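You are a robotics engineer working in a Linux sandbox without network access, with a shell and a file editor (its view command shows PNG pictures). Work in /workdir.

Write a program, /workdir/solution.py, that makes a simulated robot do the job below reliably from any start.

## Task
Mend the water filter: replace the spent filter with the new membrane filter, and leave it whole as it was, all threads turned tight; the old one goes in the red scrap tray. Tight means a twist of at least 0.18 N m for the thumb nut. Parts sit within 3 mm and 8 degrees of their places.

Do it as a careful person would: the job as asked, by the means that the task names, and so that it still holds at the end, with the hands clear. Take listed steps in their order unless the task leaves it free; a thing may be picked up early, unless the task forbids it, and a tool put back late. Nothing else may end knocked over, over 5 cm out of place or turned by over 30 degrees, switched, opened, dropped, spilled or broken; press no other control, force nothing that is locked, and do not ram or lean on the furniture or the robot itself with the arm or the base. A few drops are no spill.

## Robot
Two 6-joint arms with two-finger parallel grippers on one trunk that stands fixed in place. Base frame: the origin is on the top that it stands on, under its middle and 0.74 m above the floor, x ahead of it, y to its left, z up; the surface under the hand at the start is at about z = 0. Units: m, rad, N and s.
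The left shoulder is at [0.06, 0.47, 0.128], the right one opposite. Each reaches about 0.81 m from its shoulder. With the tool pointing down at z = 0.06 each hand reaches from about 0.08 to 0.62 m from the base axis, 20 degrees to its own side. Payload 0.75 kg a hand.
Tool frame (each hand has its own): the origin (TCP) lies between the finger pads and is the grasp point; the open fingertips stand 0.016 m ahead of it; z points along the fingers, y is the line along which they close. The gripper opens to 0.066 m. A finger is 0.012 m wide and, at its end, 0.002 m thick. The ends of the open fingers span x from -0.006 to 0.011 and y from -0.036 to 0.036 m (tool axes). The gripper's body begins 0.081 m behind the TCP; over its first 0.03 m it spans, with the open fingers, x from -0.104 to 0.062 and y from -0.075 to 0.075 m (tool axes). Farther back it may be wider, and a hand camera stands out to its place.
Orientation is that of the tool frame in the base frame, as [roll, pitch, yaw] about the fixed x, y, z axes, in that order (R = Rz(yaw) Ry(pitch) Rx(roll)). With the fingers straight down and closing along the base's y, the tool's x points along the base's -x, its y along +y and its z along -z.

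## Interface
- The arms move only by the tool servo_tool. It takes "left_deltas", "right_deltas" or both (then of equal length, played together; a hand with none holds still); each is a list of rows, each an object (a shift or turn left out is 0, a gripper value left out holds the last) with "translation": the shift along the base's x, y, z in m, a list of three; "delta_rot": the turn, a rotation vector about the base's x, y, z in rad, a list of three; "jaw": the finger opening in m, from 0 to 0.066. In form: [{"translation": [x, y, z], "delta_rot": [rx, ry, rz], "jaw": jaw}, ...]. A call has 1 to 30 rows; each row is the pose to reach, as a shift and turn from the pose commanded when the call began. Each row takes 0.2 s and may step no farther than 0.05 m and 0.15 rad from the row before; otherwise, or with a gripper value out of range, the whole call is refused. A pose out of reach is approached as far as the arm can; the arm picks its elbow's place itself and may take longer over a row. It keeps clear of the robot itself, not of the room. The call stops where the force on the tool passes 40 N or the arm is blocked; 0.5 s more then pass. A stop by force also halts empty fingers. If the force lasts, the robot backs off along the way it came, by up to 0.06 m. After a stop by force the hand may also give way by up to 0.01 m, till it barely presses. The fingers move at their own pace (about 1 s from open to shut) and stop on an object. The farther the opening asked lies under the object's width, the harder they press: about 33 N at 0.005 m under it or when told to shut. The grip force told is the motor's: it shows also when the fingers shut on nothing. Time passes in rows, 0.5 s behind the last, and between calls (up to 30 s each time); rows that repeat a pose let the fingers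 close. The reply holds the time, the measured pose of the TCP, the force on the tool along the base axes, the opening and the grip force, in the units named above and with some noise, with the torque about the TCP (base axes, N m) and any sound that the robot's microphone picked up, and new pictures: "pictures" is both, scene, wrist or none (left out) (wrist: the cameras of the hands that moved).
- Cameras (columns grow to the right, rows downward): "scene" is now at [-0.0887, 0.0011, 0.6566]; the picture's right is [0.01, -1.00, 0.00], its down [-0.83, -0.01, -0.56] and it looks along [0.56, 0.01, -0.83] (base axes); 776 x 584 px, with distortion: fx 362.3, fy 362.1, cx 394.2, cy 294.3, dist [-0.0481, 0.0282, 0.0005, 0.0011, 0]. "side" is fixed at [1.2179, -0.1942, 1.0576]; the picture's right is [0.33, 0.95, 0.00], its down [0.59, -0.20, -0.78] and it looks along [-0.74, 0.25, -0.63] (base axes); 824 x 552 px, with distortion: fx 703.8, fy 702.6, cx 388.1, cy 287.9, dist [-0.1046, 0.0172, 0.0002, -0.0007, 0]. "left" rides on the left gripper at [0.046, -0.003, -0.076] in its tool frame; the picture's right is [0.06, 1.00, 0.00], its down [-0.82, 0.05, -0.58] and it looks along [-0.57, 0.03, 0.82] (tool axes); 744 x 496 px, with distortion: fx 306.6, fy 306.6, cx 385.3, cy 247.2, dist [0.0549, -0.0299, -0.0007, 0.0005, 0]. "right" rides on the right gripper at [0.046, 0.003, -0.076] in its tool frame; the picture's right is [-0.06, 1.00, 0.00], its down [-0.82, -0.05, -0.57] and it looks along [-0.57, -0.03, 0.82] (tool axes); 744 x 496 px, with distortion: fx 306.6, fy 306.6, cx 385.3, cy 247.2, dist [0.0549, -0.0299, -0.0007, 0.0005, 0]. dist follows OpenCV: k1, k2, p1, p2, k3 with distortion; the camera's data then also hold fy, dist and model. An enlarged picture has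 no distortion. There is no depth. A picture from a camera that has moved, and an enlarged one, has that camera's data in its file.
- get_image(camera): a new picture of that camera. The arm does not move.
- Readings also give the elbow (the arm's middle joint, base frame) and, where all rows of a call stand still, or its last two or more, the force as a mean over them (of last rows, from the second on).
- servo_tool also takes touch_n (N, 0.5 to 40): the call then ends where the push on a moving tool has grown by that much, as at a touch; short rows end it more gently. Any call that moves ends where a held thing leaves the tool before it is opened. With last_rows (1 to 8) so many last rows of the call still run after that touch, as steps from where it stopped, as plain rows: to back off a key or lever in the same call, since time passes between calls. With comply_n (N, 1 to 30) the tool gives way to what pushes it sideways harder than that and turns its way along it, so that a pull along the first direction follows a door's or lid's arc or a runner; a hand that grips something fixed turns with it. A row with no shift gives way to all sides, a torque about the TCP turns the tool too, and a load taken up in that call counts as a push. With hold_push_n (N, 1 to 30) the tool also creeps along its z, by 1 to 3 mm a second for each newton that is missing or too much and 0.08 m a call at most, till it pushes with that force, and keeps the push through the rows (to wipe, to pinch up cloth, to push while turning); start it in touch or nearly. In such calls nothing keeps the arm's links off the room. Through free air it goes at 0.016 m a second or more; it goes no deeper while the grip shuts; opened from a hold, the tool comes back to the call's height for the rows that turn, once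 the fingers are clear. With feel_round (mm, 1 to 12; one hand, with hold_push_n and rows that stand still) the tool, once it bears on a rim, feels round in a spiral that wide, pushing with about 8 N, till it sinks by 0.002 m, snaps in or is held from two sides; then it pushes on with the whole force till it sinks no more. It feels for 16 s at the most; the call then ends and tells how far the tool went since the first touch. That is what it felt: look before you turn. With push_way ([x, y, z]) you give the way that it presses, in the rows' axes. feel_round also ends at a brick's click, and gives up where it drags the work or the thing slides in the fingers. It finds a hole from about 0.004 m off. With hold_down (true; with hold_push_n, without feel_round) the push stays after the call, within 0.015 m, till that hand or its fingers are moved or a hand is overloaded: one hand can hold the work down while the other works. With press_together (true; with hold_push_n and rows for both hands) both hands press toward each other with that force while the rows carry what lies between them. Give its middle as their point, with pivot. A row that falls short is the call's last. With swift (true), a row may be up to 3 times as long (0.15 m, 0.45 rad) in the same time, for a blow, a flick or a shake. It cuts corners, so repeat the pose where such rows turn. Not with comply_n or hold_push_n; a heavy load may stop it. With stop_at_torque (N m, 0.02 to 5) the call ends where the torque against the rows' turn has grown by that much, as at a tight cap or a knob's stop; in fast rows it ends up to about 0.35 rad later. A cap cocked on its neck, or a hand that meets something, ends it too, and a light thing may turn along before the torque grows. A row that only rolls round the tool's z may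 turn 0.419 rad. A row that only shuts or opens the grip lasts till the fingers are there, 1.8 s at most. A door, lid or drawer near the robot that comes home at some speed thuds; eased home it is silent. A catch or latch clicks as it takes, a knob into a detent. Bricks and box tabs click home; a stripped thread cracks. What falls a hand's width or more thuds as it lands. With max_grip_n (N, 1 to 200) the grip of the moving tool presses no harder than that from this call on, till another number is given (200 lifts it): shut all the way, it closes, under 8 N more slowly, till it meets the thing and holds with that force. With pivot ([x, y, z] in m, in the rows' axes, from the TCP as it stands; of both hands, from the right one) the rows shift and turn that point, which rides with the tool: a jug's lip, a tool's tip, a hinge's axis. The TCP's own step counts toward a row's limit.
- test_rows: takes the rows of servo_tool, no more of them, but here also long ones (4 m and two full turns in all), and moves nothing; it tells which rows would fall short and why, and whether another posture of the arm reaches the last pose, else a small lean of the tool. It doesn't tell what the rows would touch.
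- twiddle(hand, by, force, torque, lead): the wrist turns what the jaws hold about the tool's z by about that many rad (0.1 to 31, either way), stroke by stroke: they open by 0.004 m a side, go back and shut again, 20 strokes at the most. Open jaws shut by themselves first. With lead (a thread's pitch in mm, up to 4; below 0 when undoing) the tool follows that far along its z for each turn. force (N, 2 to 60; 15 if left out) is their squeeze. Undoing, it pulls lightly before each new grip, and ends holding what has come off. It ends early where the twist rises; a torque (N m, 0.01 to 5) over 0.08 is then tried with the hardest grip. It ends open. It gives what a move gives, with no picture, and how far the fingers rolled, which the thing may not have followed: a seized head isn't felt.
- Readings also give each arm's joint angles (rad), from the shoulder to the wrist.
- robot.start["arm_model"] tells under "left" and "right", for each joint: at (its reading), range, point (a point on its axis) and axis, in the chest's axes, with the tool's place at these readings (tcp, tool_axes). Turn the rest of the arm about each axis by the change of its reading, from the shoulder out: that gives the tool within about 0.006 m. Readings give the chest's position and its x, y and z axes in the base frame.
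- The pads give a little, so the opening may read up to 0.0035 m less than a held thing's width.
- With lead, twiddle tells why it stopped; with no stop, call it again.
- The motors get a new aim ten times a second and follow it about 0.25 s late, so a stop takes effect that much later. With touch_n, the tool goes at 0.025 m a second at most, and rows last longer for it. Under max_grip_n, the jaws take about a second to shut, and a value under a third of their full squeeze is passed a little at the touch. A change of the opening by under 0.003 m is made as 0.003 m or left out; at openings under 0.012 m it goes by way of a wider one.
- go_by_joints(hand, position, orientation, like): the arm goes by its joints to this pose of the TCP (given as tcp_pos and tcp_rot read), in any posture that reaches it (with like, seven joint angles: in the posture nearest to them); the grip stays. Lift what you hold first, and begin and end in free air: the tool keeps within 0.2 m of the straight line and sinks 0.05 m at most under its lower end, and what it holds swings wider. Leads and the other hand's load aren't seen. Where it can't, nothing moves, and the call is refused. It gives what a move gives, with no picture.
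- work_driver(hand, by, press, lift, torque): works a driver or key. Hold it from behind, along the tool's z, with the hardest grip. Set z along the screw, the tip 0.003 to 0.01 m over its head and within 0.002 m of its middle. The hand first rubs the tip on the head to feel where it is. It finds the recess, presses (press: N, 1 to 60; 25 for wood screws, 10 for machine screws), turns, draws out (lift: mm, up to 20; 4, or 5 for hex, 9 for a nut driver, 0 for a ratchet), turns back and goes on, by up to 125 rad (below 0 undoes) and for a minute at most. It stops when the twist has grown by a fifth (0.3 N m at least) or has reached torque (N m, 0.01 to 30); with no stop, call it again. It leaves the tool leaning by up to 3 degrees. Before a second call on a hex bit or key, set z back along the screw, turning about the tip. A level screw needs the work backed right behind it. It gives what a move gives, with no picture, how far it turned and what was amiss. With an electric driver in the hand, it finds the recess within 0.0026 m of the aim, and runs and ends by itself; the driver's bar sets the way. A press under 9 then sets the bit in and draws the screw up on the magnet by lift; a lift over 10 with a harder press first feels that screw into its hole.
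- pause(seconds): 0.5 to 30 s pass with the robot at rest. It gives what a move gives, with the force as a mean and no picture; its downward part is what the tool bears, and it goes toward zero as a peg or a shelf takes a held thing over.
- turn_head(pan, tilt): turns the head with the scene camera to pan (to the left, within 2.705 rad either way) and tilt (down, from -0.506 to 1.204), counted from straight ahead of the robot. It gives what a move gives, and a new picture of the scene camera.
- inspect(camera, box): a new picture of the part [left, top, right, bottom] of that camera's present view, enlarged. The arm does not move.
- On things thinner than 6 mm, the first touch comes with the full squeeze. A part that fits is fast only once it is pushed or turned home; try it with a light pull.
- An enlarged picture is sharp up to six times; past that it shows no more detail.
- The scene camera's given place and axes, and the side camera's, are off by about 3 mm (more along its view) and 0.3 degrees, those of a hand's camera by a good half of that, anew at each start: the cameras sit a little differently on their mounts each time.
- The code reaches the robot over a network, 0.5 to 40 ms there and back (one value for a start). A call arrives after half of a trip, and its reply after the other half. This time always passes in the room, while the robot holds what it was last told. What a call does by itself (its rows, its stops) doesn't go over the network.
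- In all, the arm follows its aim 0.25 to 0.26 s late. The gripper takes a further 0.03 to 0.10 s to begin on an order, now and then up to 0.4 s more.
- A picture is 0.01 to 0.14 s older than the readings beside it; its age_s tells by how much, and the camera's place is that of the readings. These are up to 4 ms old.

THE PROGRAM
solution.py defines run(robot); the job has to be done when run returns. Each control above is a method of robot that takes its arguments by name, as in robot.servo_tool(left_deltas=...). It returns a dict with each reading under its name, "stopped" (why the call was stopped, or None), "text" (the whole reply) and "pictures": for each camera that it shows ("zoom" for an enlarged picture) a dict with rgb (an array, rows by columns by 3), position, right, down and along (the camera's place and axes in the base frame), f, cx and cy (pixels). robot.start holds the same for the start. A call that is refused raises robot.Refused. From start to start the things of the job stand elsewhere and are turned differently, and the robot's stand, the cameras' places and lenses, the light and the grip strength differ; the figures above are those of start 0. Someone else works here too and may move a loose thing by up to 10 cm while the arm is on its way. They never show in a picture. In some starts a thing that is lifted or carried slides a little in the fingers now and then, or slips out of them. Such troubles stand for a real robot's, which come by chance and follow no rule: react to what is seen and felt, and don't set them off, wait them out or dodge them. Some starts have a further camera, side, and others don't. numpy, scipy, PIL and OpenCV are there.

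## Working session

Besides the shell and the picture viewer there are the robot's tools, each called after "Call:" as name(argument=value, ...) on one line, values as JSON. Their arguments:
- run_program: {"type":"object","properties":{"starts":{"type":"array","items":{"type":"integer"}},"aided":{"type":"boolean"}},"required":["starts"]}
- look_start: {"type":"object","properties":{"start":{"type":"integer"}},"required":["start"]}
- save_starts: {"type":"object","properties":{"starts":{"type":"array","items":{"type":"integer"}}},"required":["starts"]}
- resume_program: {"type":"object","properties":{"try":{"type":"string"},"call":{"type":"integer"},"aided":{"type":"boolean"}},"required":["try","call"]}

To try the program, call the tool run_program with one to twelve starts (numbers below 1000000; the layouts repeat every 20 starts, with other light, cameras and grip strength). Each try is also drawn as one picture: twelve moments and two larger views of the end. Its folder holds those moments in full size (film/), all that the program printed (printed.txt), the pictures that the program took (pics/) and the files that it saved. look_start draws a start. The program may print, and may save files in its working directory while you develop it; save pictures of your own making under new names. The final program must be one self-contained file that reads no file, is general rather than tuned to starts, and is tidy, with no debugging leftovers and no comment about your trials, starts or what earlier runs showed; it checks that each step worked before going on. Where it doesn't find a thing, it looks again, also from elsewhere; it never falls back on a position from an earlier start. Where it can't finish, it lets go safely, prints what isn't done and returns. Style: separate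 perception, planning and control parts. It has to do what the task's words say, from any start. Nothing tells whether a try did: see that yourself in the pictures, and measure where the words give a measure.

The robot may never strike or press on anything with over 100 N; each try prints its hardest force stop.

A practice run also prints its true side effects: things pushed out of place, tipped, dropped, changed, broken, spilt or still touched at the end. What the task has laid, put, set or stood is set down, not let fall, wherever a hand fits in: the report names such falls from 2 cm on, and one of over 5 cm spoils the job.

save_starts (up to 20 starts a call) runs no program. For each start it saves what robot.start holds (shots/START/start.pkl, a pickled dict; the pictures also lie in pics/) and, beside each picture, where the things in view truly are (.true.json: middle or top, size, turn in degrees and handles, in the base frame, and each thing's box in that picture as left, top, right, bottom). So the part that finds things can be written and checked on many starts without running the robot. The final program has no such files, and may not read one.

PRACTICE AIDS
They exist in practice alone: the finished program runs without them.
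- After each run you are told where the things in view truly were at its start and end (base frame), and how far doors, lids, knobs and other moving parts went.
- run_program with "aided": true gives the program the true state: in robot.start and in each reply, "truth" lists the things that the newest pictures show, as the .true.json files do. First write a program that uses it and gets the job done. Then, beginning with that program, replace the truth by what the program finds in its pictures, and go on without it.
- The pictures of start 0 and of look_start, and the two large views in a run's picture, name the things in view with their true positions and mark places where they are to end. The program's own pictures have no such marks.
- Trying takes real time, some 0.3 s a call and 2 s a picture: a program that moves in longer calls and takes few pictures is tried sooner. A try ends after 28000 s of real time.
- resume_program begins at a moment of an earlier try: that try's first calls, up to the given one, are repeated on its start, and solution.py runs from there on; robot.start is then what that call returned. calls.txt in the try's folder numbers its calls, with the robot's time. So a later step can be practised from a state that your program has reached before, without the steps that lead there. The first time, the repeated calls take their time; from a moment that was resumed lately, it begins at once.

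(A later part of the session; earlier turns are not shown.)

```bash
cd /workdir && ls && wc -l src/*.py && cat build.sh
```

```text
__pycache__
ba.py
build.sh
ck
dev.py
kin0.py
mock.py
mont.py
pics
plot.py
relook.py
runs
shots
solution.py
src
src_old
start0
t1.py
t10.py
t11.py
t12.py
t13.py
t14.py
t15.py
t16.py
t17.py
t18.py
t19.py
t2.py
t20.py
t21.py
t22.py
t23.py
t3.py
t4.py
t5.py
t6.py
t7.py
t8.py
t9.py
v
  247 src/a_geom.py
  121 src/b_kit.py
  296 src/c_vision.py
  223 src/d_scene.py
  316 src/e_arm.py
  136 src/f_plan.py
  214 src/g_hand.py
  253 src/h_job.py
   13 src/x_exp.py
   91 src/z_dev.py
 1910 total
#!/bin/bash
# build.sh dev [until] | final
cd /workdir/src; cat a_geom.py b_kit.py c_vision.py d_scene.py e_arm.py f_plan.py g_hand.py h_job.py > ../solution.py
if [ "$1" = dev ]; then cat z_dev.py $3 >> ../solution.py; printf "def run(robot): dev_run(robot,${2:-99})\n" >> ../solution.py; else cat i_run.py >> ../solution.py; fi
python3 -m py_compile ../solution.py
```

```bash
cd /workdir && cat src/a_geom.py src/b_kit.py
```

```text
import collections
import copy
import itertools

import cv2
import numpy as np
from scipy.optimize import linear_sum_assignment
from scipy.spatial import ConvexHull
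from scipy.spatial.transform import Rotation

# ======================================================================================
# Geometry: poses are 4 x 4 matrices, lengths are metres, angles radians
# ======================================================================================

MM = 0.001
DEG = np.pi / 180
EX, EY, EZ = np.eye(3)


def turn(vector):
    return cv2.Rodrigues(np.asarray(vector, float).reshape(3, 1))[0]


def turn_vector(matrix):
    return Rotation.from_matrix(matrix).as_rotvec()


def pose(position=(0, 0, 0), rotation=None):
    result = np.eye(4)
    result[:3, 3] = position
    if rotation is not None:
        result[:3, :3] = rotation
    return result


def inverse(p):
    return pose(-p[:3, :3].T @ p[:3, 3], p[:3, :3].T)


def tidied(p):
    """The pose with rounding errors taken out of its rotation."""
    rotation = p[:3, :3]
    return pose(p[:3, 3], rotation @ (3 * np.eye(3) - rotation.T @ rotation) / 2)


def apply(p, points):
    return np.asarray(points, float) @ p[:3, :3].T + p[:3, 3]


def shifted(p, shift):
    return pose(p[:3, 3] + shift, p[:3, :3])


def nudged(p, step):
    """The pose after a shift (step[:3]) and a turn about its origin (step[3:]), in outer axes."""
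    return pose(p[:3, 3] + step[:3], turn(step[3:]) @ p[:3, :3])


def difference(goal, p):
    """The step for which nudged(p, step) is the goal."""
    return np.r_[goal[:3, 3] - p[:3, 3], turn_vector(goal[:3, :3] @ p[:3, :3].T)]


def norm(vectors):
    return np.sqrt(np.sum(np.square(vectors), axis=-1))


def unit(vectors):
    return vectors / np.maximum(norm(vectors), 1e-12)[..., None]


def angle_between(a, b):
    return float(np.arccos(np.clip(unit(a) @ unit(b), -1, 1)))


def wrapped(angle):
    return (angle + np.pi) % (2 * np.pi) - np.pi


def yaw_of(p):
    return float(np.arctan2(p[1, 0] - p[0, 1], p[0, 0] + p[1, 1]))


def upright(position, yaw=0.0):
    return pose(position, turn(EZ * yaw))


def raised(p, height):
    return shifted(p, EZ * height)


def grid(*axes):
    return np.stack(np.meshgrid(*axes), -1).reshape(-1, len(axes))


# ======================================================================================
# Solids: they give points along their edges, can be hit by rays, and tell their distance
# ======================================================================================

EDGE_STEP = 1.0 * MM


def line_samples(a, b):
    count = max(2, int(norm(b - a) / EDGE_STEP))
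    along = (np.arange(count) + 0.5)[:, None] / count
    return a + along * (b - a), np.tile((b - a) / count, (count, 1))


def join_samples(samples):
    if not samples:
        return np.zeros((0, 3)), np.zeros((0, 3))
    return np.vstack([s[0] for s in samples]), np.vstack([s[1] for s in samples])


class Hull:
    """The convex hull of some corners. Without 'traced' it only hides what is behind it."""

    label = None

    def __init__(self, corners, material, traced=True):
        self.corners = np.array(corners, float)
        self.material = material
        hull = ConvexHull(self.corners)
        self.faces = hull.simplices
        self.planes = np.unique(np.round(hull.equations, 8), axis=0)
        self.middle = (self.corners.min(0) + self.corners.max(0)) / 2
        self.radius = norm(self.corners - self.middle).max()
        creases = set()
        for face, others in enumerate(hull.neighbors if traced else []):
            for other in others:
                if hull.equations[face, :3] @ hull.equations[other, :3] < 0.999:
                    creases.add(tuple(sorted(set(hull.simplices[face]) & set(hull.simplices[other]))))
        self.creases = join_samples([line_samples(*self.corners[list(c)]) for c in sorted(creases)])

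    def edges(self, eye):
        return self.creases

    def hit(self, eye, rays):
        slope = self.planes[:, :3] @ rays.T
        gap = -(self.planes[:, :3] @ eye + self.planes[:, 3])[:, None]
        reach = gap / np.where(np.abs(slope) < 1e-12, 1e-12, slope)
        enter = np.where(slope < 0, reach, -np.inf).max(0)
        leave = np.where(slope >= 0, reach, np.inf).min(0)
        return np.where((enter < leave) & (enter > 0), enter, np.inf)

    def distance(self, points):
        return (points @ self.planes[:, :3].T + self.planes[:, 3]).max(-1)

    def skin(self, step=0.01):
        """Points on the surface, about a step apart."""
        points = []
        for a, b, c in self.corners[self.faces]:
            count = int(np.ceil(max(norm(a - b), norm(b - c), norm(c - a)) / step))
            u, v = grid(*[np.linspace(0, 1, count + 1)] * 2).T
            points.append((a + np.outer(u, b - a) + np.outer(v, c - a))[u + v < 1.001])
        points = np.vstack(points)
        return np.vstack([self.corners, points[np.unique(np.round(points / step), axis=0, return_index=True)[1]]])


def block(size_x, size_y, low, high, material, at=(0, 0), traced=True):
    corners = [(at[0] + sx * size_x / 2, at[1] + sy * size_y / 2, z)
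               for sx in (-1, 1) for sy in (-1, 1) for z in (low, high)]
    return Hull(corners, material, traced)


class Round:
    """A solid of revolution about the z axis of its frame, given by (radius, height) pairs.
    Between the two heights of 'label' it may have any colour."""

    def __init__(self, profile, material, frame=None, traced=True, label=None):
        self.profile = np.array(profile, float)
        self.material, self.label = material, label
        self.frame = np.eye(4) if frame is None else frame
        self.back = inverse(self.frame)
        self.traced = traced
        low, high = self.profile[0, 1], self.profile[-1, 1]
        self.middle = apply(self.frame, [0, 0, (low + high) / 2])
        self.radius = np.hypot(self.profile[:, 0].max(), (high - low) / 2)
        self.bands = [(r0, z0, z1, (r1 - r0) / (z1 - z0))
                      for (r0, z0), (r1, z1) in zip(self.profile, self.profile[1:]) if z1 > z0]
        rims = []
        for radius, z in self.profile if traced else []:
            count = max(40, int(2 * np.pi * radius / EDGE_STEP))
            angles = np.arange(count) * 2 * np.pi / count
            cos, sin = radius * np.cos(angles), radius * np.sin(angles)
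            rims.append((np.c_[cos, sin, np.full(count, z)], np.c_[-sin, cos, 0 * cos] * 2 * np.pi / count))
        self.rims = join_samples(rims)

    def edges(self, eye):
        x, y, z = apply(self.back, eye)
        samples = [self.rims]
        for r0, z0, z1, slope in self.bands if self.traced else []:
            ratio = (r0 + slope * (z - z0)) / max(np.hypot(x, y), 1e-9)
            for side in (-1, 1) if abs(ratio) < 1 else ():
                angle = np.arctan2(y, x) + side * np.arccos(ratio)
                out = np.array([np.cos(angle), np.sin(angle), 0])
                samples.append(line_samples(r0 * out + z0 * EZ, (r0 + slope * (z1 - z0)) * out + z1 * EZ))
        points, steps = join_samples(samples)
        return apply(self.frame, points), steps @ self.frame[:3, :3].T

    def hit(self, eye, rays):
        ex, ey, ez = apply(self.back, eye)
        dx, dy, dz = (rays @ self.frame[:3, :3]).T
        dz = np.where(np.abs(dz) < 1e-9, 1e-9, dz)
        best = np.full(len(rays), np.inf)
        for r0, z0, z1, slope in self.bands:
            level = r0 + slope * (ez - z0)
            a = dx * dx + dy * dy - (slope * dz) ** 2
            a = np.where(np.abs(a) < 1e-12, 1e-12, a)
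            b = ex * dx + ey * dy - level * slope * dz
            square = b * b - a * (ex * ex + ey * ey - level * level)
            reach = (-b - np.sqrt(np.maximum(square, 0))) / a
            z = ez + reach * dz
            best = np.where((square > 0) & (z >= z0) & (z <= z1) & (reach > 0) & (reach < best), reach, best)
            for z, radius in ((z0, r0), (z1, r0 + slope * (z1 - z0))):
                reach = (z - ez) / dz
                inside = (ex + reach * dx) ** 2 + (ey + reach * dy) ** 2 <= radius * radius
                best = np.where(inside & (reach > 0) & (reach < best), reach, best)
        return best

    def distance(self, points):
        x, y, z = apply(self.back, points).T
        aside = np.hypot(x, y) - self.profile[:, 0].max()
        beyond = np.maximum(self.profile[0, 1] - z, z - self.profile[-1, 1])
        return np.where((aside > 0) & (beyond > 0), np.hypot(aside, beyond), np.maximum(aside, beyond))

    def skin(self, step=0.01):
        radius, low, high = self.profile[:, 0].max(), self.profile[0, 1], self.profile[-1, 1]
        angle, z = grid(np.arange(12) * np.pi / 6, np.linspace(low, high, 2 + int((high - low) / step))).T
        return apply(self.frame, np.c_[radius * np.cos(angle), radius * np.sin(angle), z])


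class Body:
    """Solids that move as one."""

    def __init__(self, name, solids, place=None):
        self.name = name
        self.solids = solids
        self.place = np.eye(4) if place is None else place

    def distance(self, points):
        local = apply(inverse(self.place), points)
        return np.min([solid.distance(local) for solid in self.solids], axis=0)

    def skin(self, step=0.01):
        return np.vstack([solid.skin(step) for solid in self.solids])

# ======================================================================================
# The kit and the fingers: what they look like. The rack's frame has its y along the row
# of filters and z = 0 on the table; a part's frame is at the middle of its underside
# ======================================================================================

# name: redness, blueness, their spreads, least and greatest brightness (see colour_features)
MATERIALS = {
    "unknown": (0.0, 0.0, 9.0, 9.0, 0.0, 9.0),
    "hidden": (0.0, 0.0, 9.0, 9.0, 0.0, 9.0),
    "table": (0.04, -0.10, 0.09, 0.14, 4.7, 5.6),
    "mat": (-0.23, 0.25, 0.12, 0.12, 4.0, 5.25),
    "base": (-0.10, 0.05, 0.08, 0.08, 4.1, 5.2),
    "steel": (0.0, 0.03, 0.09, 0.09, 4.2, 5.6),
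    "black": (0.0, 0.02, 0.14, 0.14, 2.5, 4.3),
    "white": (0.0, -0.01, 0.07, 0.08, 5.1, 5.6),
    "seal": (-0.6, 0.5, 0.35, 0.25, 4.5, 5.5),
    "blue": (-0.6, 0.5, 0.35, 0.25, 4.4, 5.5),
    "green": (-0.75, -0.45, 0.35, 0.2, 4.1, 5.3),
    "brown": (0.45, -0.55, 0.18, 0.3, 3.9, 5.2),
    "stained": (0.09, -0.07, 0.09, 0.10, 4.4, 5.5),
    "yellow": (0.13, -0.95, 0.12, 0.42, 4.7, 5.6),
    "cork": (0.35, -0.45, 0.16, 0.22, 4.3, 5.4),
    "red": (1.05, -0.05, 0.35, 0.18, 4.3, 5.5),
}
MATERIAL = {name: number for number, name in enumerate(MATERIALS)}
MATERIAL_TABLE = np.array(list(MATERIALS.values()), np.float32)
SPENT, FRESH = "brown", "yellow"
FITTED_COLOURS = ("white", "blue", SPENT, "green")

MAT_SIZE, MAT_TOP = np.array([0.3058, 0.6756]), 0.009
RING_Y, RING_RADIUS, RING_TOP = -0.2602, 0.030, 0.0227
PITCH, STUD_Y, STUD_TOP, BASE_TOP = 0.063, 0.150, 0.176, 0.0422
FOOT_Z, FILTER_RADIUS, FILTER_SHOULDER, FILTER_HEIGHT, NIPPLE_RADIUS = 0.023, 0.024, 0.125, 0.149, 0.008
LABEL_HEIGHTS, LABEL_HALF_ANGLE = (0.040, 0.100), 78 * DEG
BAR_Z, BAR_SIZE = 0.1482, (0.0371, 0.3355, 0.009)
NUT_Z, NUT_RADIUS, NUT_HEIGHT, THREAD_LEAD = 0.1572, 0.0146, 0.017, 0.00125
LINK_Z, PIPE_Z, PIPE_RADIUS = 0.158, 0.0256, 0.0075
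TRAY_SIZE, TRAY_FLOOR = (0.1996, 0.104, 0.035), 0.004
SLOT_YS = PITCH * np.array([1.5, 0.5, -0.5, -1.5])


def board_solids():
    return [block(*MAT_SIZE + 0.08, -0.01, 0, "table", traced=False),
            block(*MAT_SIZE + 0.004, 0, MAT_TOP - 0.0002, "table", traced=False),
            block(*MAT_SIZE, MAT_TOP - 0.0002, MAT_TOP, "mat"),
            Round([(RING_RADIUS, MAT_TOP), (RING_RADIUS, RING_TOP)], "cork", pose((0, RING_Y, 0)))]


def rack_solids():
    solids = [block(0.0913, 0.3438, MAT_TOP, 0.0112, "steel"),
              block(0.083, 0.335, 0.0112, BASE_TOP, "base", traced=False)]
    return solids + [Round([(0.007, BASE_TOP), (0.007, BAR_Z)], "steel", pose((0, y, 0))) for y in (-STUD_Y, STUD_Y)]


def stud_solids():
    length = STUD_TOP - BAR_Z
    return [Round([(0.004, 0), (0.004, length - MM), (0.003, length)], "steel")]


def filter_solids(colour):
    radius, top, nipple = FILTER_RADIUS, FILTER_SHOULDER, NIPPLE_RADIUS
    return [Round([(radius - 0.0042, 0), (radius, 0.0042), (radius, BASE_TOP - FOOT_Z), (radius, top - 0.0042),
                   (radius - 0.0042, top)], colour, label=LABEL_HEIGHTS),
            Round([(nipple, top), (nipple, FILTER_HEIGHT - 0.0027), (nipple - 0.0015, FILTER_HEIGHT)],
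                  "stained" if colour == SPENT else "white")]


def bar_solids():
    top = BAR_SIZE[2]
    holes = [(y, 0.0092) for y in SLOT_YS] + [(-STUD_Y, 0.0052), (STUD_Y, 0.0052)]
    return [block(*BAR_SIZE[:2], 0, top, "steel")] + [
        Round([(radius, top), (radius, top + 0.0001)], "unknown", pose((0, y, 0))) for y, radius in holes]


def nut_solids():
    return [Round([(0.0100, 0), (0.0100, 0.003)], "black", traced=False),
            Round([(NUT_RADIUS - 0.0007, 0.003), (NUT_RADIUS, 0.0037), (NUT_RADIUS, NUT_HEIGHT - 0.0007),
                   (NUT_RADIUS - 0.0007, NUT_HEIGHT)], "black")]


def link_solids():
    solids = [Round([(PIPE_RADIUS, -PITCH / 2), (PIPE_RADIUS, PITCH / 2)], "white",
                    pose((0, 0, PIPE_Z), turn(EX * np.pi / 2)))]
    for y in (-PITCH / 2, PITCH / 2):
        solids.append(Round([(0.0125, 0.0046), (0.0125, 0.031), (0.0097, 0.034)], "white", pose((0, y, 0))))
        solids.append(Round([(0.01245, 0), (0.01245, 0.0046)], "seal", pose((0, y, 0))))
    return solids


def tray_solids():
    length, width, height = TRAY_SIZE
    return [Hull([(sx * (length / 2 - a - taper), sy * (width / 2 - b - taper), z) for sx in (-1, 1) for sy in (-1, 1)
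                  for a, b in ((0.006, 0), (0, 0.006)) for z, taper in ((0, 0.002), (height, 0))], "red")]


BLADE = np.array([(8.7, 0.2, 16.7), (-1.4, -0.1, 15.95), (-22.3, 5.65, -42.2), (15.6, 17.7, -19.9)]) * MM


def on_both_fingers(corners, opening, material, traced=False):
    return [Hull((corners + (0, opening / 2, 0)) * (1, side, 1), material, traced) for side in (-1, 1)]


def finger_solids(opening, traced=False):
    """The fingers as the hand's camera sees them, in the tool's frame; only the blades have a known outline."""
    back = np.array([(8, 3, 9), (-1, 2, 10), (19, 7, -27), (19, 60, -27), (24, 7, -81), (24, 60, -81),
                     (-24, 7, -42), (-30, 7, -81), (-30, 60, -81)]) * MM
    return (on_both_fingers(BLADE, opening, "black" if traced else "hidden", traced)
            + on_both_fingers(back[2:] if traced else back, opening, "hidden"))


def finger_bulk(opening):
    """The room that the fingers need."""
    corners = np.vstack([BLADE, grid([-0.030, 0.024], [0, 0.042], [-0.081]), grid([-0.003, 0.010], [0.003], [0.016])])
    return on_both_fingers(corners, opening, "hidden")


def gripper_solids():
    """The gripper's body and its camera, in the tool's frame."""
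    return [block(0.166, 0.150, -0.20, -0.081, "hidden", (-0.021, 0), False),
            block(0.055, 0.050, -0.10, -0.064, "hidden", (0.055, 0), False)]
```

```bash
cd /workdir && cat src/c_vision.py
```

```text
# ======================================================================================
# Perception: pictures, and fitting the solids' outlines to them
# ======================================================================================

class View:
    """A picture with its lens. Points and rays are in the camera's frame."""

    def __init__(self, picture):
        self.rgb = np.ascontiguousarray(picture["rgb"]).astype(np.float32)
        self.size = np.array(self.rgb.shape[1::-1])
        self.focal = np.array([picture["f"], picture.get("fy") or picture["f"]], float)
        self.centre = np.array([picture["cx"], picture["cy"]], float) - 0.5
        self.bend = np.array(picture["dist"], float) if picture.get("dist") is not None else np.zeros(5)
        axes = np.array([picture["right"], picture["down"], picture["along"]], float).T
        self.told = pose(picture["position"], Rotation.from_matrix(axes).as_matrix())
        self.place = self.told.copy()

    def distorted(self, flat):
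        k1, k2, p1, p2, k3 = self.bend
        x, y = flat[..., 0], flat[..., 1]
        r2 = np.minimum(x * x + y * y, 2.6)
        radial = 1 + r2 * (k1 + r2 * (k2 + r2 * k3))
        return np.stack([x * radial + 2 * p1 * x * y + p2 * (r2 + 2 * x * x),
                         y * radial + p1 * (r2 + 2 * y * y) + 2 * p2 * x * y], axis=-1)

    def project(self, points):
        flat = points[..., :2] / np.maximum(points[..., 2:], 1e-4)
        return self.distorted(flat) * self.focal + self.centre

    def rays(self, pixels):
        bent = (np.asarray(pixels, float) - self.centre) / self.focal
        flat = bent
        for _ in range(6 if self.bend.any() else 0):
            flat = flat + bent - self.distorted(flat)
        return unit(np.concatenate([flat, np.ones_like(flat[..., :1])], axis=-1))

    def pixels_of(self, world_points):
        return self.project(apply(inverse(self.place), world_points))

    def point_at(self, pixel, height):
        ray = self.rays(pixel) @ self.place[:3, :3].T
        return self.place[:3, 3] + ray * ((height - self.place[2, 3]) / ray[..., 2:])

    def contains(self, pixels, margin=3):
        return np.all((pixels > margin) & (pixels < self.size - 1 - margin), axis=-1)

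    def colours(self, pixels):
        grid = np.ascontiguousarray(pixels, np.float32).reshape(len(pixels), -1, 2)
        found = cv2.remap(self.rgb, grid, None, cv2.INTER_LINEAR, borderMode=cv2.BORDER_REPLICATE)
        return found.reshape(pixels.shape[:-1] + (3,))


def colour_features(rgb):
    """Redness, blueness and brightness, all on a log scale."""
    logs = np.log(np.asarray(rgb, np.float32) + 12)
    return np.stack([logs[..., 0] - logs[..., 1], logs[..., 2] - logs[..., 1], logs.max(-1)], axis=-1)


def likeness(features, material):
    """From 0 to 1: how well colours suit a material (an index, or one index for each colour)."""
    red, blue, red_spread, blue_spread, darkest, brightest = np.moveaxis(MATERIAL_TABLE[material], -1, 0)
    outside = np.maximum(np.maximum(darkest - features[..., 2], features[..., 2] - brightest), 0)
    return np.exp(-0.5 * (((features[..., 0] - red) / red_spread) ** 2
                          + ((features[..., 1] - blue) / blue_spread) ** 2 + (outside / 0.18) ** 2))


def cast(view, bodies, rays):
    """For each ray: the distance to the first solid, its material and the number of its body."""
    depth = np.full(len(rays), np.inf)
    material = np.full(len(rays), MATERIAL["unknown"])
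    owner = np.full(len(rays), -1)
    for number, body in enumerate(bodies):
        camera = inverse(body.place) @ view.place
        eye, local = camera[:3, 3], rays @ camera[:3, :3].T
        for solid in body.solids:
            offset = solid.middle - eye
            near = np.flatnonzero(offset @ offset - np.maximum(local @ offset, 0) ** 2 <= solid.radius ** 2)
            if len(near):
                reach = solid.hit(eye, local[near])
                closer = reach < depth[near]
                near = near[closer]
                depth[near], material[near], owner[near] = reach[closer], MATERIAL[solid.material], number
                if solid.label:
                    height = eye[2] + depth[near] * local[near, 2]
                    material[near[(height > solid.label[0]) & (height < solid.label[1])]] = MATERIAL["unknown"]
    return depth, material, owner


class Outline:
    """The points of the bodies' edges (or of 'only' some) that a view shows between two materials."""

    def __init__(self, view, bodies, spacing=4.0, only=None):
        points, steps, owners, solids = [], [], [], []
        for number, body in enumerate(bodies):
            eye = apply(inverse(body.place), view.place[:3, 3])
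            for index, solid in enumerate(body.solids if only is None or body in only else []):
                local, step = solid.edges(eye)
                points.append(local)
                steps.append(step)
                owners.append(np.full(len(local), number))
                solids.append(np.full(len(local), index))
        self.view, self.bodies = view, bodies
        self.points, self.owner, self.solid = np.vstack(points), np.concatenate(owners), np.concatenate(solids)
        seen = self.in_camera()
        pixels = view.project(seen)
        along = view.project(self.in_camera(self.points + np.vstack(steps))) - pixels
        length = norm(along) * (view.contains(pixels) & (seen[:, 2] > 0.4 * norm(seen)))
        keep = np.flatnonzero(np.diff(np.floor(np.cumsum(length) / spacing), prepend=0) > 0)
        normal = unit(along[keep]) @ np.array([[0, 1], [-1, 0]])
        probes = pixels[keep, None] + normal[:, None] * np.array([-2.4, -0.6, 0, 0.6, 2.4])[:, None]
        depth, material, _ = (a.reshape(-1, 5) for a in cast(view, bodies, view.rays(probes.reshape(-1, 2))))
        clear = ((depth[:, 2] > norm(seen[keep]) - 0.6 * MM) & (material[:, 1] != material[:, 3])
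                 & (material[:, 0] == material[:, 1]) & (material[:, 3] == material[:, 4])
                 & np.all(material != MATERIAL["hidden"], axis=1))
        self.index = keep = keep[clear]
        self.points, self.owner, self.solid = self.points[keep], self.owner[keep], self.solid[keep]
        self.pixels, self.normal, self.sides = pixels[keep], normal[clear], material[clear][:, [0, 4]]

    def in_camera(self, points=None):
        points = self.points if points is None else points
        frames = np.array([inverse(self.view.place) @ body.place for body in self.bodies])[self.owner]
        return np.einsum("nij,nj->ni", frames[:, :3, :3], points) + frames[:, :3, 3]

    def offsets(self):
        """How far each point has moved along its normal since the outline was made, in pixels."""
        return np.sum((self.view.project(self.in_camera()) - self.pixels) * self.normal, axis=1)

    def search(self, reach, keep=3):
        """Finds the likeliest steps of colour across each edge, within so many pixels."""
        pad = 5
        half = int(2 * reach) + pad
        across = np.arange(-half, half + 1) * 0.5
        line = self.pixels[:, None] + self.normal[:, None] * across[:, None]
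        aside = self.normal[:, None, ::-1] * (1, -1)
        profile = sum(self.view.colours(line + k * aside) for k in (-1, 0, 1)) / 3
        slope = norm(profile[:, pad + 1:-pad + 3] + profile[:, pad:-pad + 2]
                     - profile[:, pad - 2:-pad] - profile[:, pad - 3:-pad - 1]) / 2
        before, middle, after = slope[:, :-2], slope[:, 1:-1], slope[:, 2:]
        features = colour_features(profile)
        suits = (np.sqrt(likeness(features[:, 1:-2 * pad + 1], self.sides[:, :1]) + 0.002)
                 * np.sqrt(likeness(features[:, 2 * pad - 1:-1], self.sides[:, 1:]) + 0.002))
        score = suits * middle ** 2 / (middle ** 2 + 18 ** 2)
        score *= (middle >= before) & (middle > after) & self.view.contains(line[:, pad:-pad], 1)
        where = across[pad:-pad] + 0.25 * (before - after) / np.minimum(before - 2 * middle + after, -1e-6)
        best = np.argsort(-score, axis=1)[:, :keep]
        self.found, self.score = np.take_along_axis(where, best, 1), np.take_along_axis(score, best, 1)

    def match(self, blur):
        """For each point the miss to its likeliest step, in pixels, and how sure that is (0 to 1)."""
        miss = self.found - self.offsets()[:, None]
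        weight = self.score / (1 + (miss / (2 * blur)) ** 2) ** 2
        best = np.argmax(weight, axis=1)[:, None]
        return np.take_along_axis(miss, best, 1)[:, 0], np.take_along_axis(weight, best, 1)[:, 0]

    def gradients(self):
        """The points in the world, and the change of their offsets with a shift of them."""
        seen = self.in_camera()
        base = self.view.project(seen)
        slopes = [np.sum((self.view.project(seen + 1e-5 * axis) - base) * self.normal, axis=1) / 1e-5
                  for axis in np.eye(3)]
        return apply(self.view.place, seen), np.array(slopes).T @ self.view.place[:3, :3].T


class Freedom:
    """Views and bodies that may move as one, about a frame, by about 'spread' along and about its axes."""

    def __init__(self, members, frame, spread):
        self.members = members
        self.frame = frame.copy()
        self.spread = np.array(spread, float)
        self.moved = np.zeros(6)
        self.doubt = self.spread.copy()

    def move(self, step):
        after = tidied(self.frame @ pose(step[:3], turn(step[3:])))
        for member in self.members:
            member.place = tidied(after @ inverse(self.frame) @ member.place)
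        self.frame = after
        self.moved += step

    def columns(self, outline, points, slopes):
        sign = np.array([body in self.members for body in outline.bodies], float)[outline.owner]
        sign -= outline.view in self.members
        axes = self.frame[:3, :3]
        return sign[:, None] * np.c_[slopes @ axes, np.cross(points - self.frame[:3, 3], slopes) @ axes]


def sweep(view, bodies, freedom, reach, only=None):
    """Tries many steps within a freedom's spread at once, and makes the one that meets most edges."""
    outline = Outline(view, bodies, 4.0, only)
    if len(outline.points):
        outline.search(reach, keep=4)
        steps = np.random.default_rng(0).normal(size=(1500, 6)) * freedom.spread * np.linspace(0, 1.3, 1500)[:, None]
        offsets = steps @ freedom.columns(outline, *outline.gradients()).T
        met = outline.score / (1 + ((outline.found - offsets[..., None]) / (1 + reach / 12)) ** 2)
        freedom.move(steps[np.argmax(met.max(axis=2).sum(axis=1))])


def fit(sights, freedoms, reaches=(12, 4), only=None):
    """Moves the freedoms till the outlines lie on the edges of the pictures; sights are (view, bodies)."""
    spread = np.concatenate([freedom.spread for freedom in freedoms])
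    outlines = []
    for reach in reaches:
        outlines = [Outline(view, bodies, 4.0 if reach < 6 else 6.0, only) for view, bodies in sights]
        outlines = [outline for outline in outlines if len(outline.points)]
        for outline in outlines:
            outline.search(reach)
        for blur in np.geomspace(reach / 2, max(reach / 10, 0.4), 6):
            moved = np.concatenate([freedom.moved for freedom in freedoms])
            matrix, pull = np.eye(len(spread)), -moved / np.maximum(spread, 1e-12)
            for outline in outlines:
                miss, weight = outline.match(blur)
                points, slopes = outline.gradients()
                rows = np.hstack([freedom.columns(outline, points, slopes) for freedom in freedoms]) * spread
                weighted = rows.T * weight / (3 * blur) ** 2
                matrix += weighted @ rows
                pull += weighted @ miss
            cover = np.linalg.inv(matrix)
            step, doubt = cover @ pull * spread, np.sqrt(np.diag(cover)) * spread
            for number, freedom in enumerate(freedoms):
                freedom.move(step[6 * number:6 * number + 6])
                freedom.doubt = doubt[6 * number:6 * number + 6]
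    return outlines


def agreement(outlines, bodies):
    """The share of the bodies' outline that lies on fitting edges, and the number of such points."""
    hits = [np.zeros(0, bool)]
    for outline in outlines:
        miss, weight = outline.match(0.8)
        mine = np.array([body in bodies for body in outline.bodies])[outline.owner]
        hits.append(((np.abs(miss) < 1.2) & (weight > 0.1))[mine])
    hits = np.concatenate(hits)
    return (float(hits.mean()) if len(hits) else 0.0), int(hits.sum())


def coarse_turn(view, bodies, reach):
    """Turns the view, by up to so many radians, till the colours lie where the bodies put them."""
    grid = np.stack(np.meshgrid(np.arange(6, view.size[0], 12.0), np.arange(6, view.size[1], 12.0)), -1)
    rays = view.rays(grid.reshape(-1, 2))
    _, material, _ = cast(view, bodies, rays)
    known = material > MATERIAL["hidden"]
    rays, material = rays[known], material[known]
    small = cv2.resize(view.rgb, None, fx=0.25, fy=0.25, interpolation=cv2.INTER_AREA)
    features = colour_features(small)
    maps = np.array([likeness(features, m) for m in range(len(MATERIALS))])
    maps = (maps + 0.03) / (maps.mean(axis=(1, 2), keepdims=True) + 0.03)
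    maps = np.log(maps) * (likeness(features, MATERIAL["black"]) < 0.5)
    maps = np.pad(maps, ((0, 0), (1, 1), (1, 1)))
    best, span = np.zeros(3), reach
    while span > 0.25 * DEG:
        steps = np.linspace(-span, span, 7)
        trials = best + np.stack(np.meshgrid(steps, steps, steps), -1).reshape(-1, 3)
        cells = view.project(rays @ Rotation.from_rotvec(trials).as_matrix()) / 4 + 1.125
        columns = np.clip(cells[..., 0].astype(int), 0, maps.shape[2] - 1)
        rows = np.clip(cells[..., 1].astype(int), 0, maps.shape[1] - 1)
        best, span = trials[np.argmax(maps[material, rows, columns].sum(axis=1))], span * 0.4
    view.place = view.place @ pose(rotation=turn(best))


class Evidence:
    """Where a picture shows a material that the known bodies do not account for."""

    CELL = 3

    def __init__(self, view, bodies, material):
        small = cv2.resize(view.rgb, tuple(view.size // self.CELL), interpolation=cv2.INTER_AREA)
        self.view, self.scale = view, view.size / small.shape[1::-1]
        cells = grid(np.arange(small.shape[1]), np.arange(small.shape[0]))
        depth, known, _ = cast(view, bodies, view.rays((cells + 0.5) * self.scale - 0.5))
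        self.depth, known = depth.reshape(small.shape[:2]), known.reshape(small.shape[:2])
        features = colour_features(small)
        self.wanted = np.minimum(3 * likeness(features, MATERIAL[material]), 1)
        self.odds = self.wanted - likeness(features, known) * (known > MATERIAL["hidden"]) * self.wanted

    def score(self, points, normals, size):
        """How well sets of surface points (the last two axes) lie in a patch of that material, about so large."""
        facing = np.sum((self.view.place[:3, 3] - points) * normals, axis=-1) > 0
        seen = apply(inverse(self.view.place), points)
        pixels = self.view.project(seen)
        window = int(3 * size / np.median(norm(seen)) * self.view.focal[0] / self.CELL) + 3
        odds = self.odds - 0.7 * cv2.blur(self.wanted, (window, window))
        column, row = np.moveaxis(np.clip(pixels / self.scale, 0, np.array(odds.shape[::-1]) - 1).astype(int), -1, 0)
        shown = self.view.contains(pixels) & (seen[..., 2] > 0) & (self.depth[row, column] > norm(seen) - 8 * MM)
        return np.sum(odds[row, column] * shown * facing, axis=-1) / (1 + np.sum(facing, axis=-1))


def shown_colours(view, bodies, points):
    """The colour features at points of the bodies' surfaces, and which of them the view shows."""
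    seen = apply(inverse(view.place), points)
    pixels = view.project(seen)
    shown = view.contains(pixels) & (seen[:, 2] > 0) & (cast(view, bodies, unit(seen))[0] > norm(seen) - 2 * MM)
    return colour_features(view.colours(pixels)), shown
```

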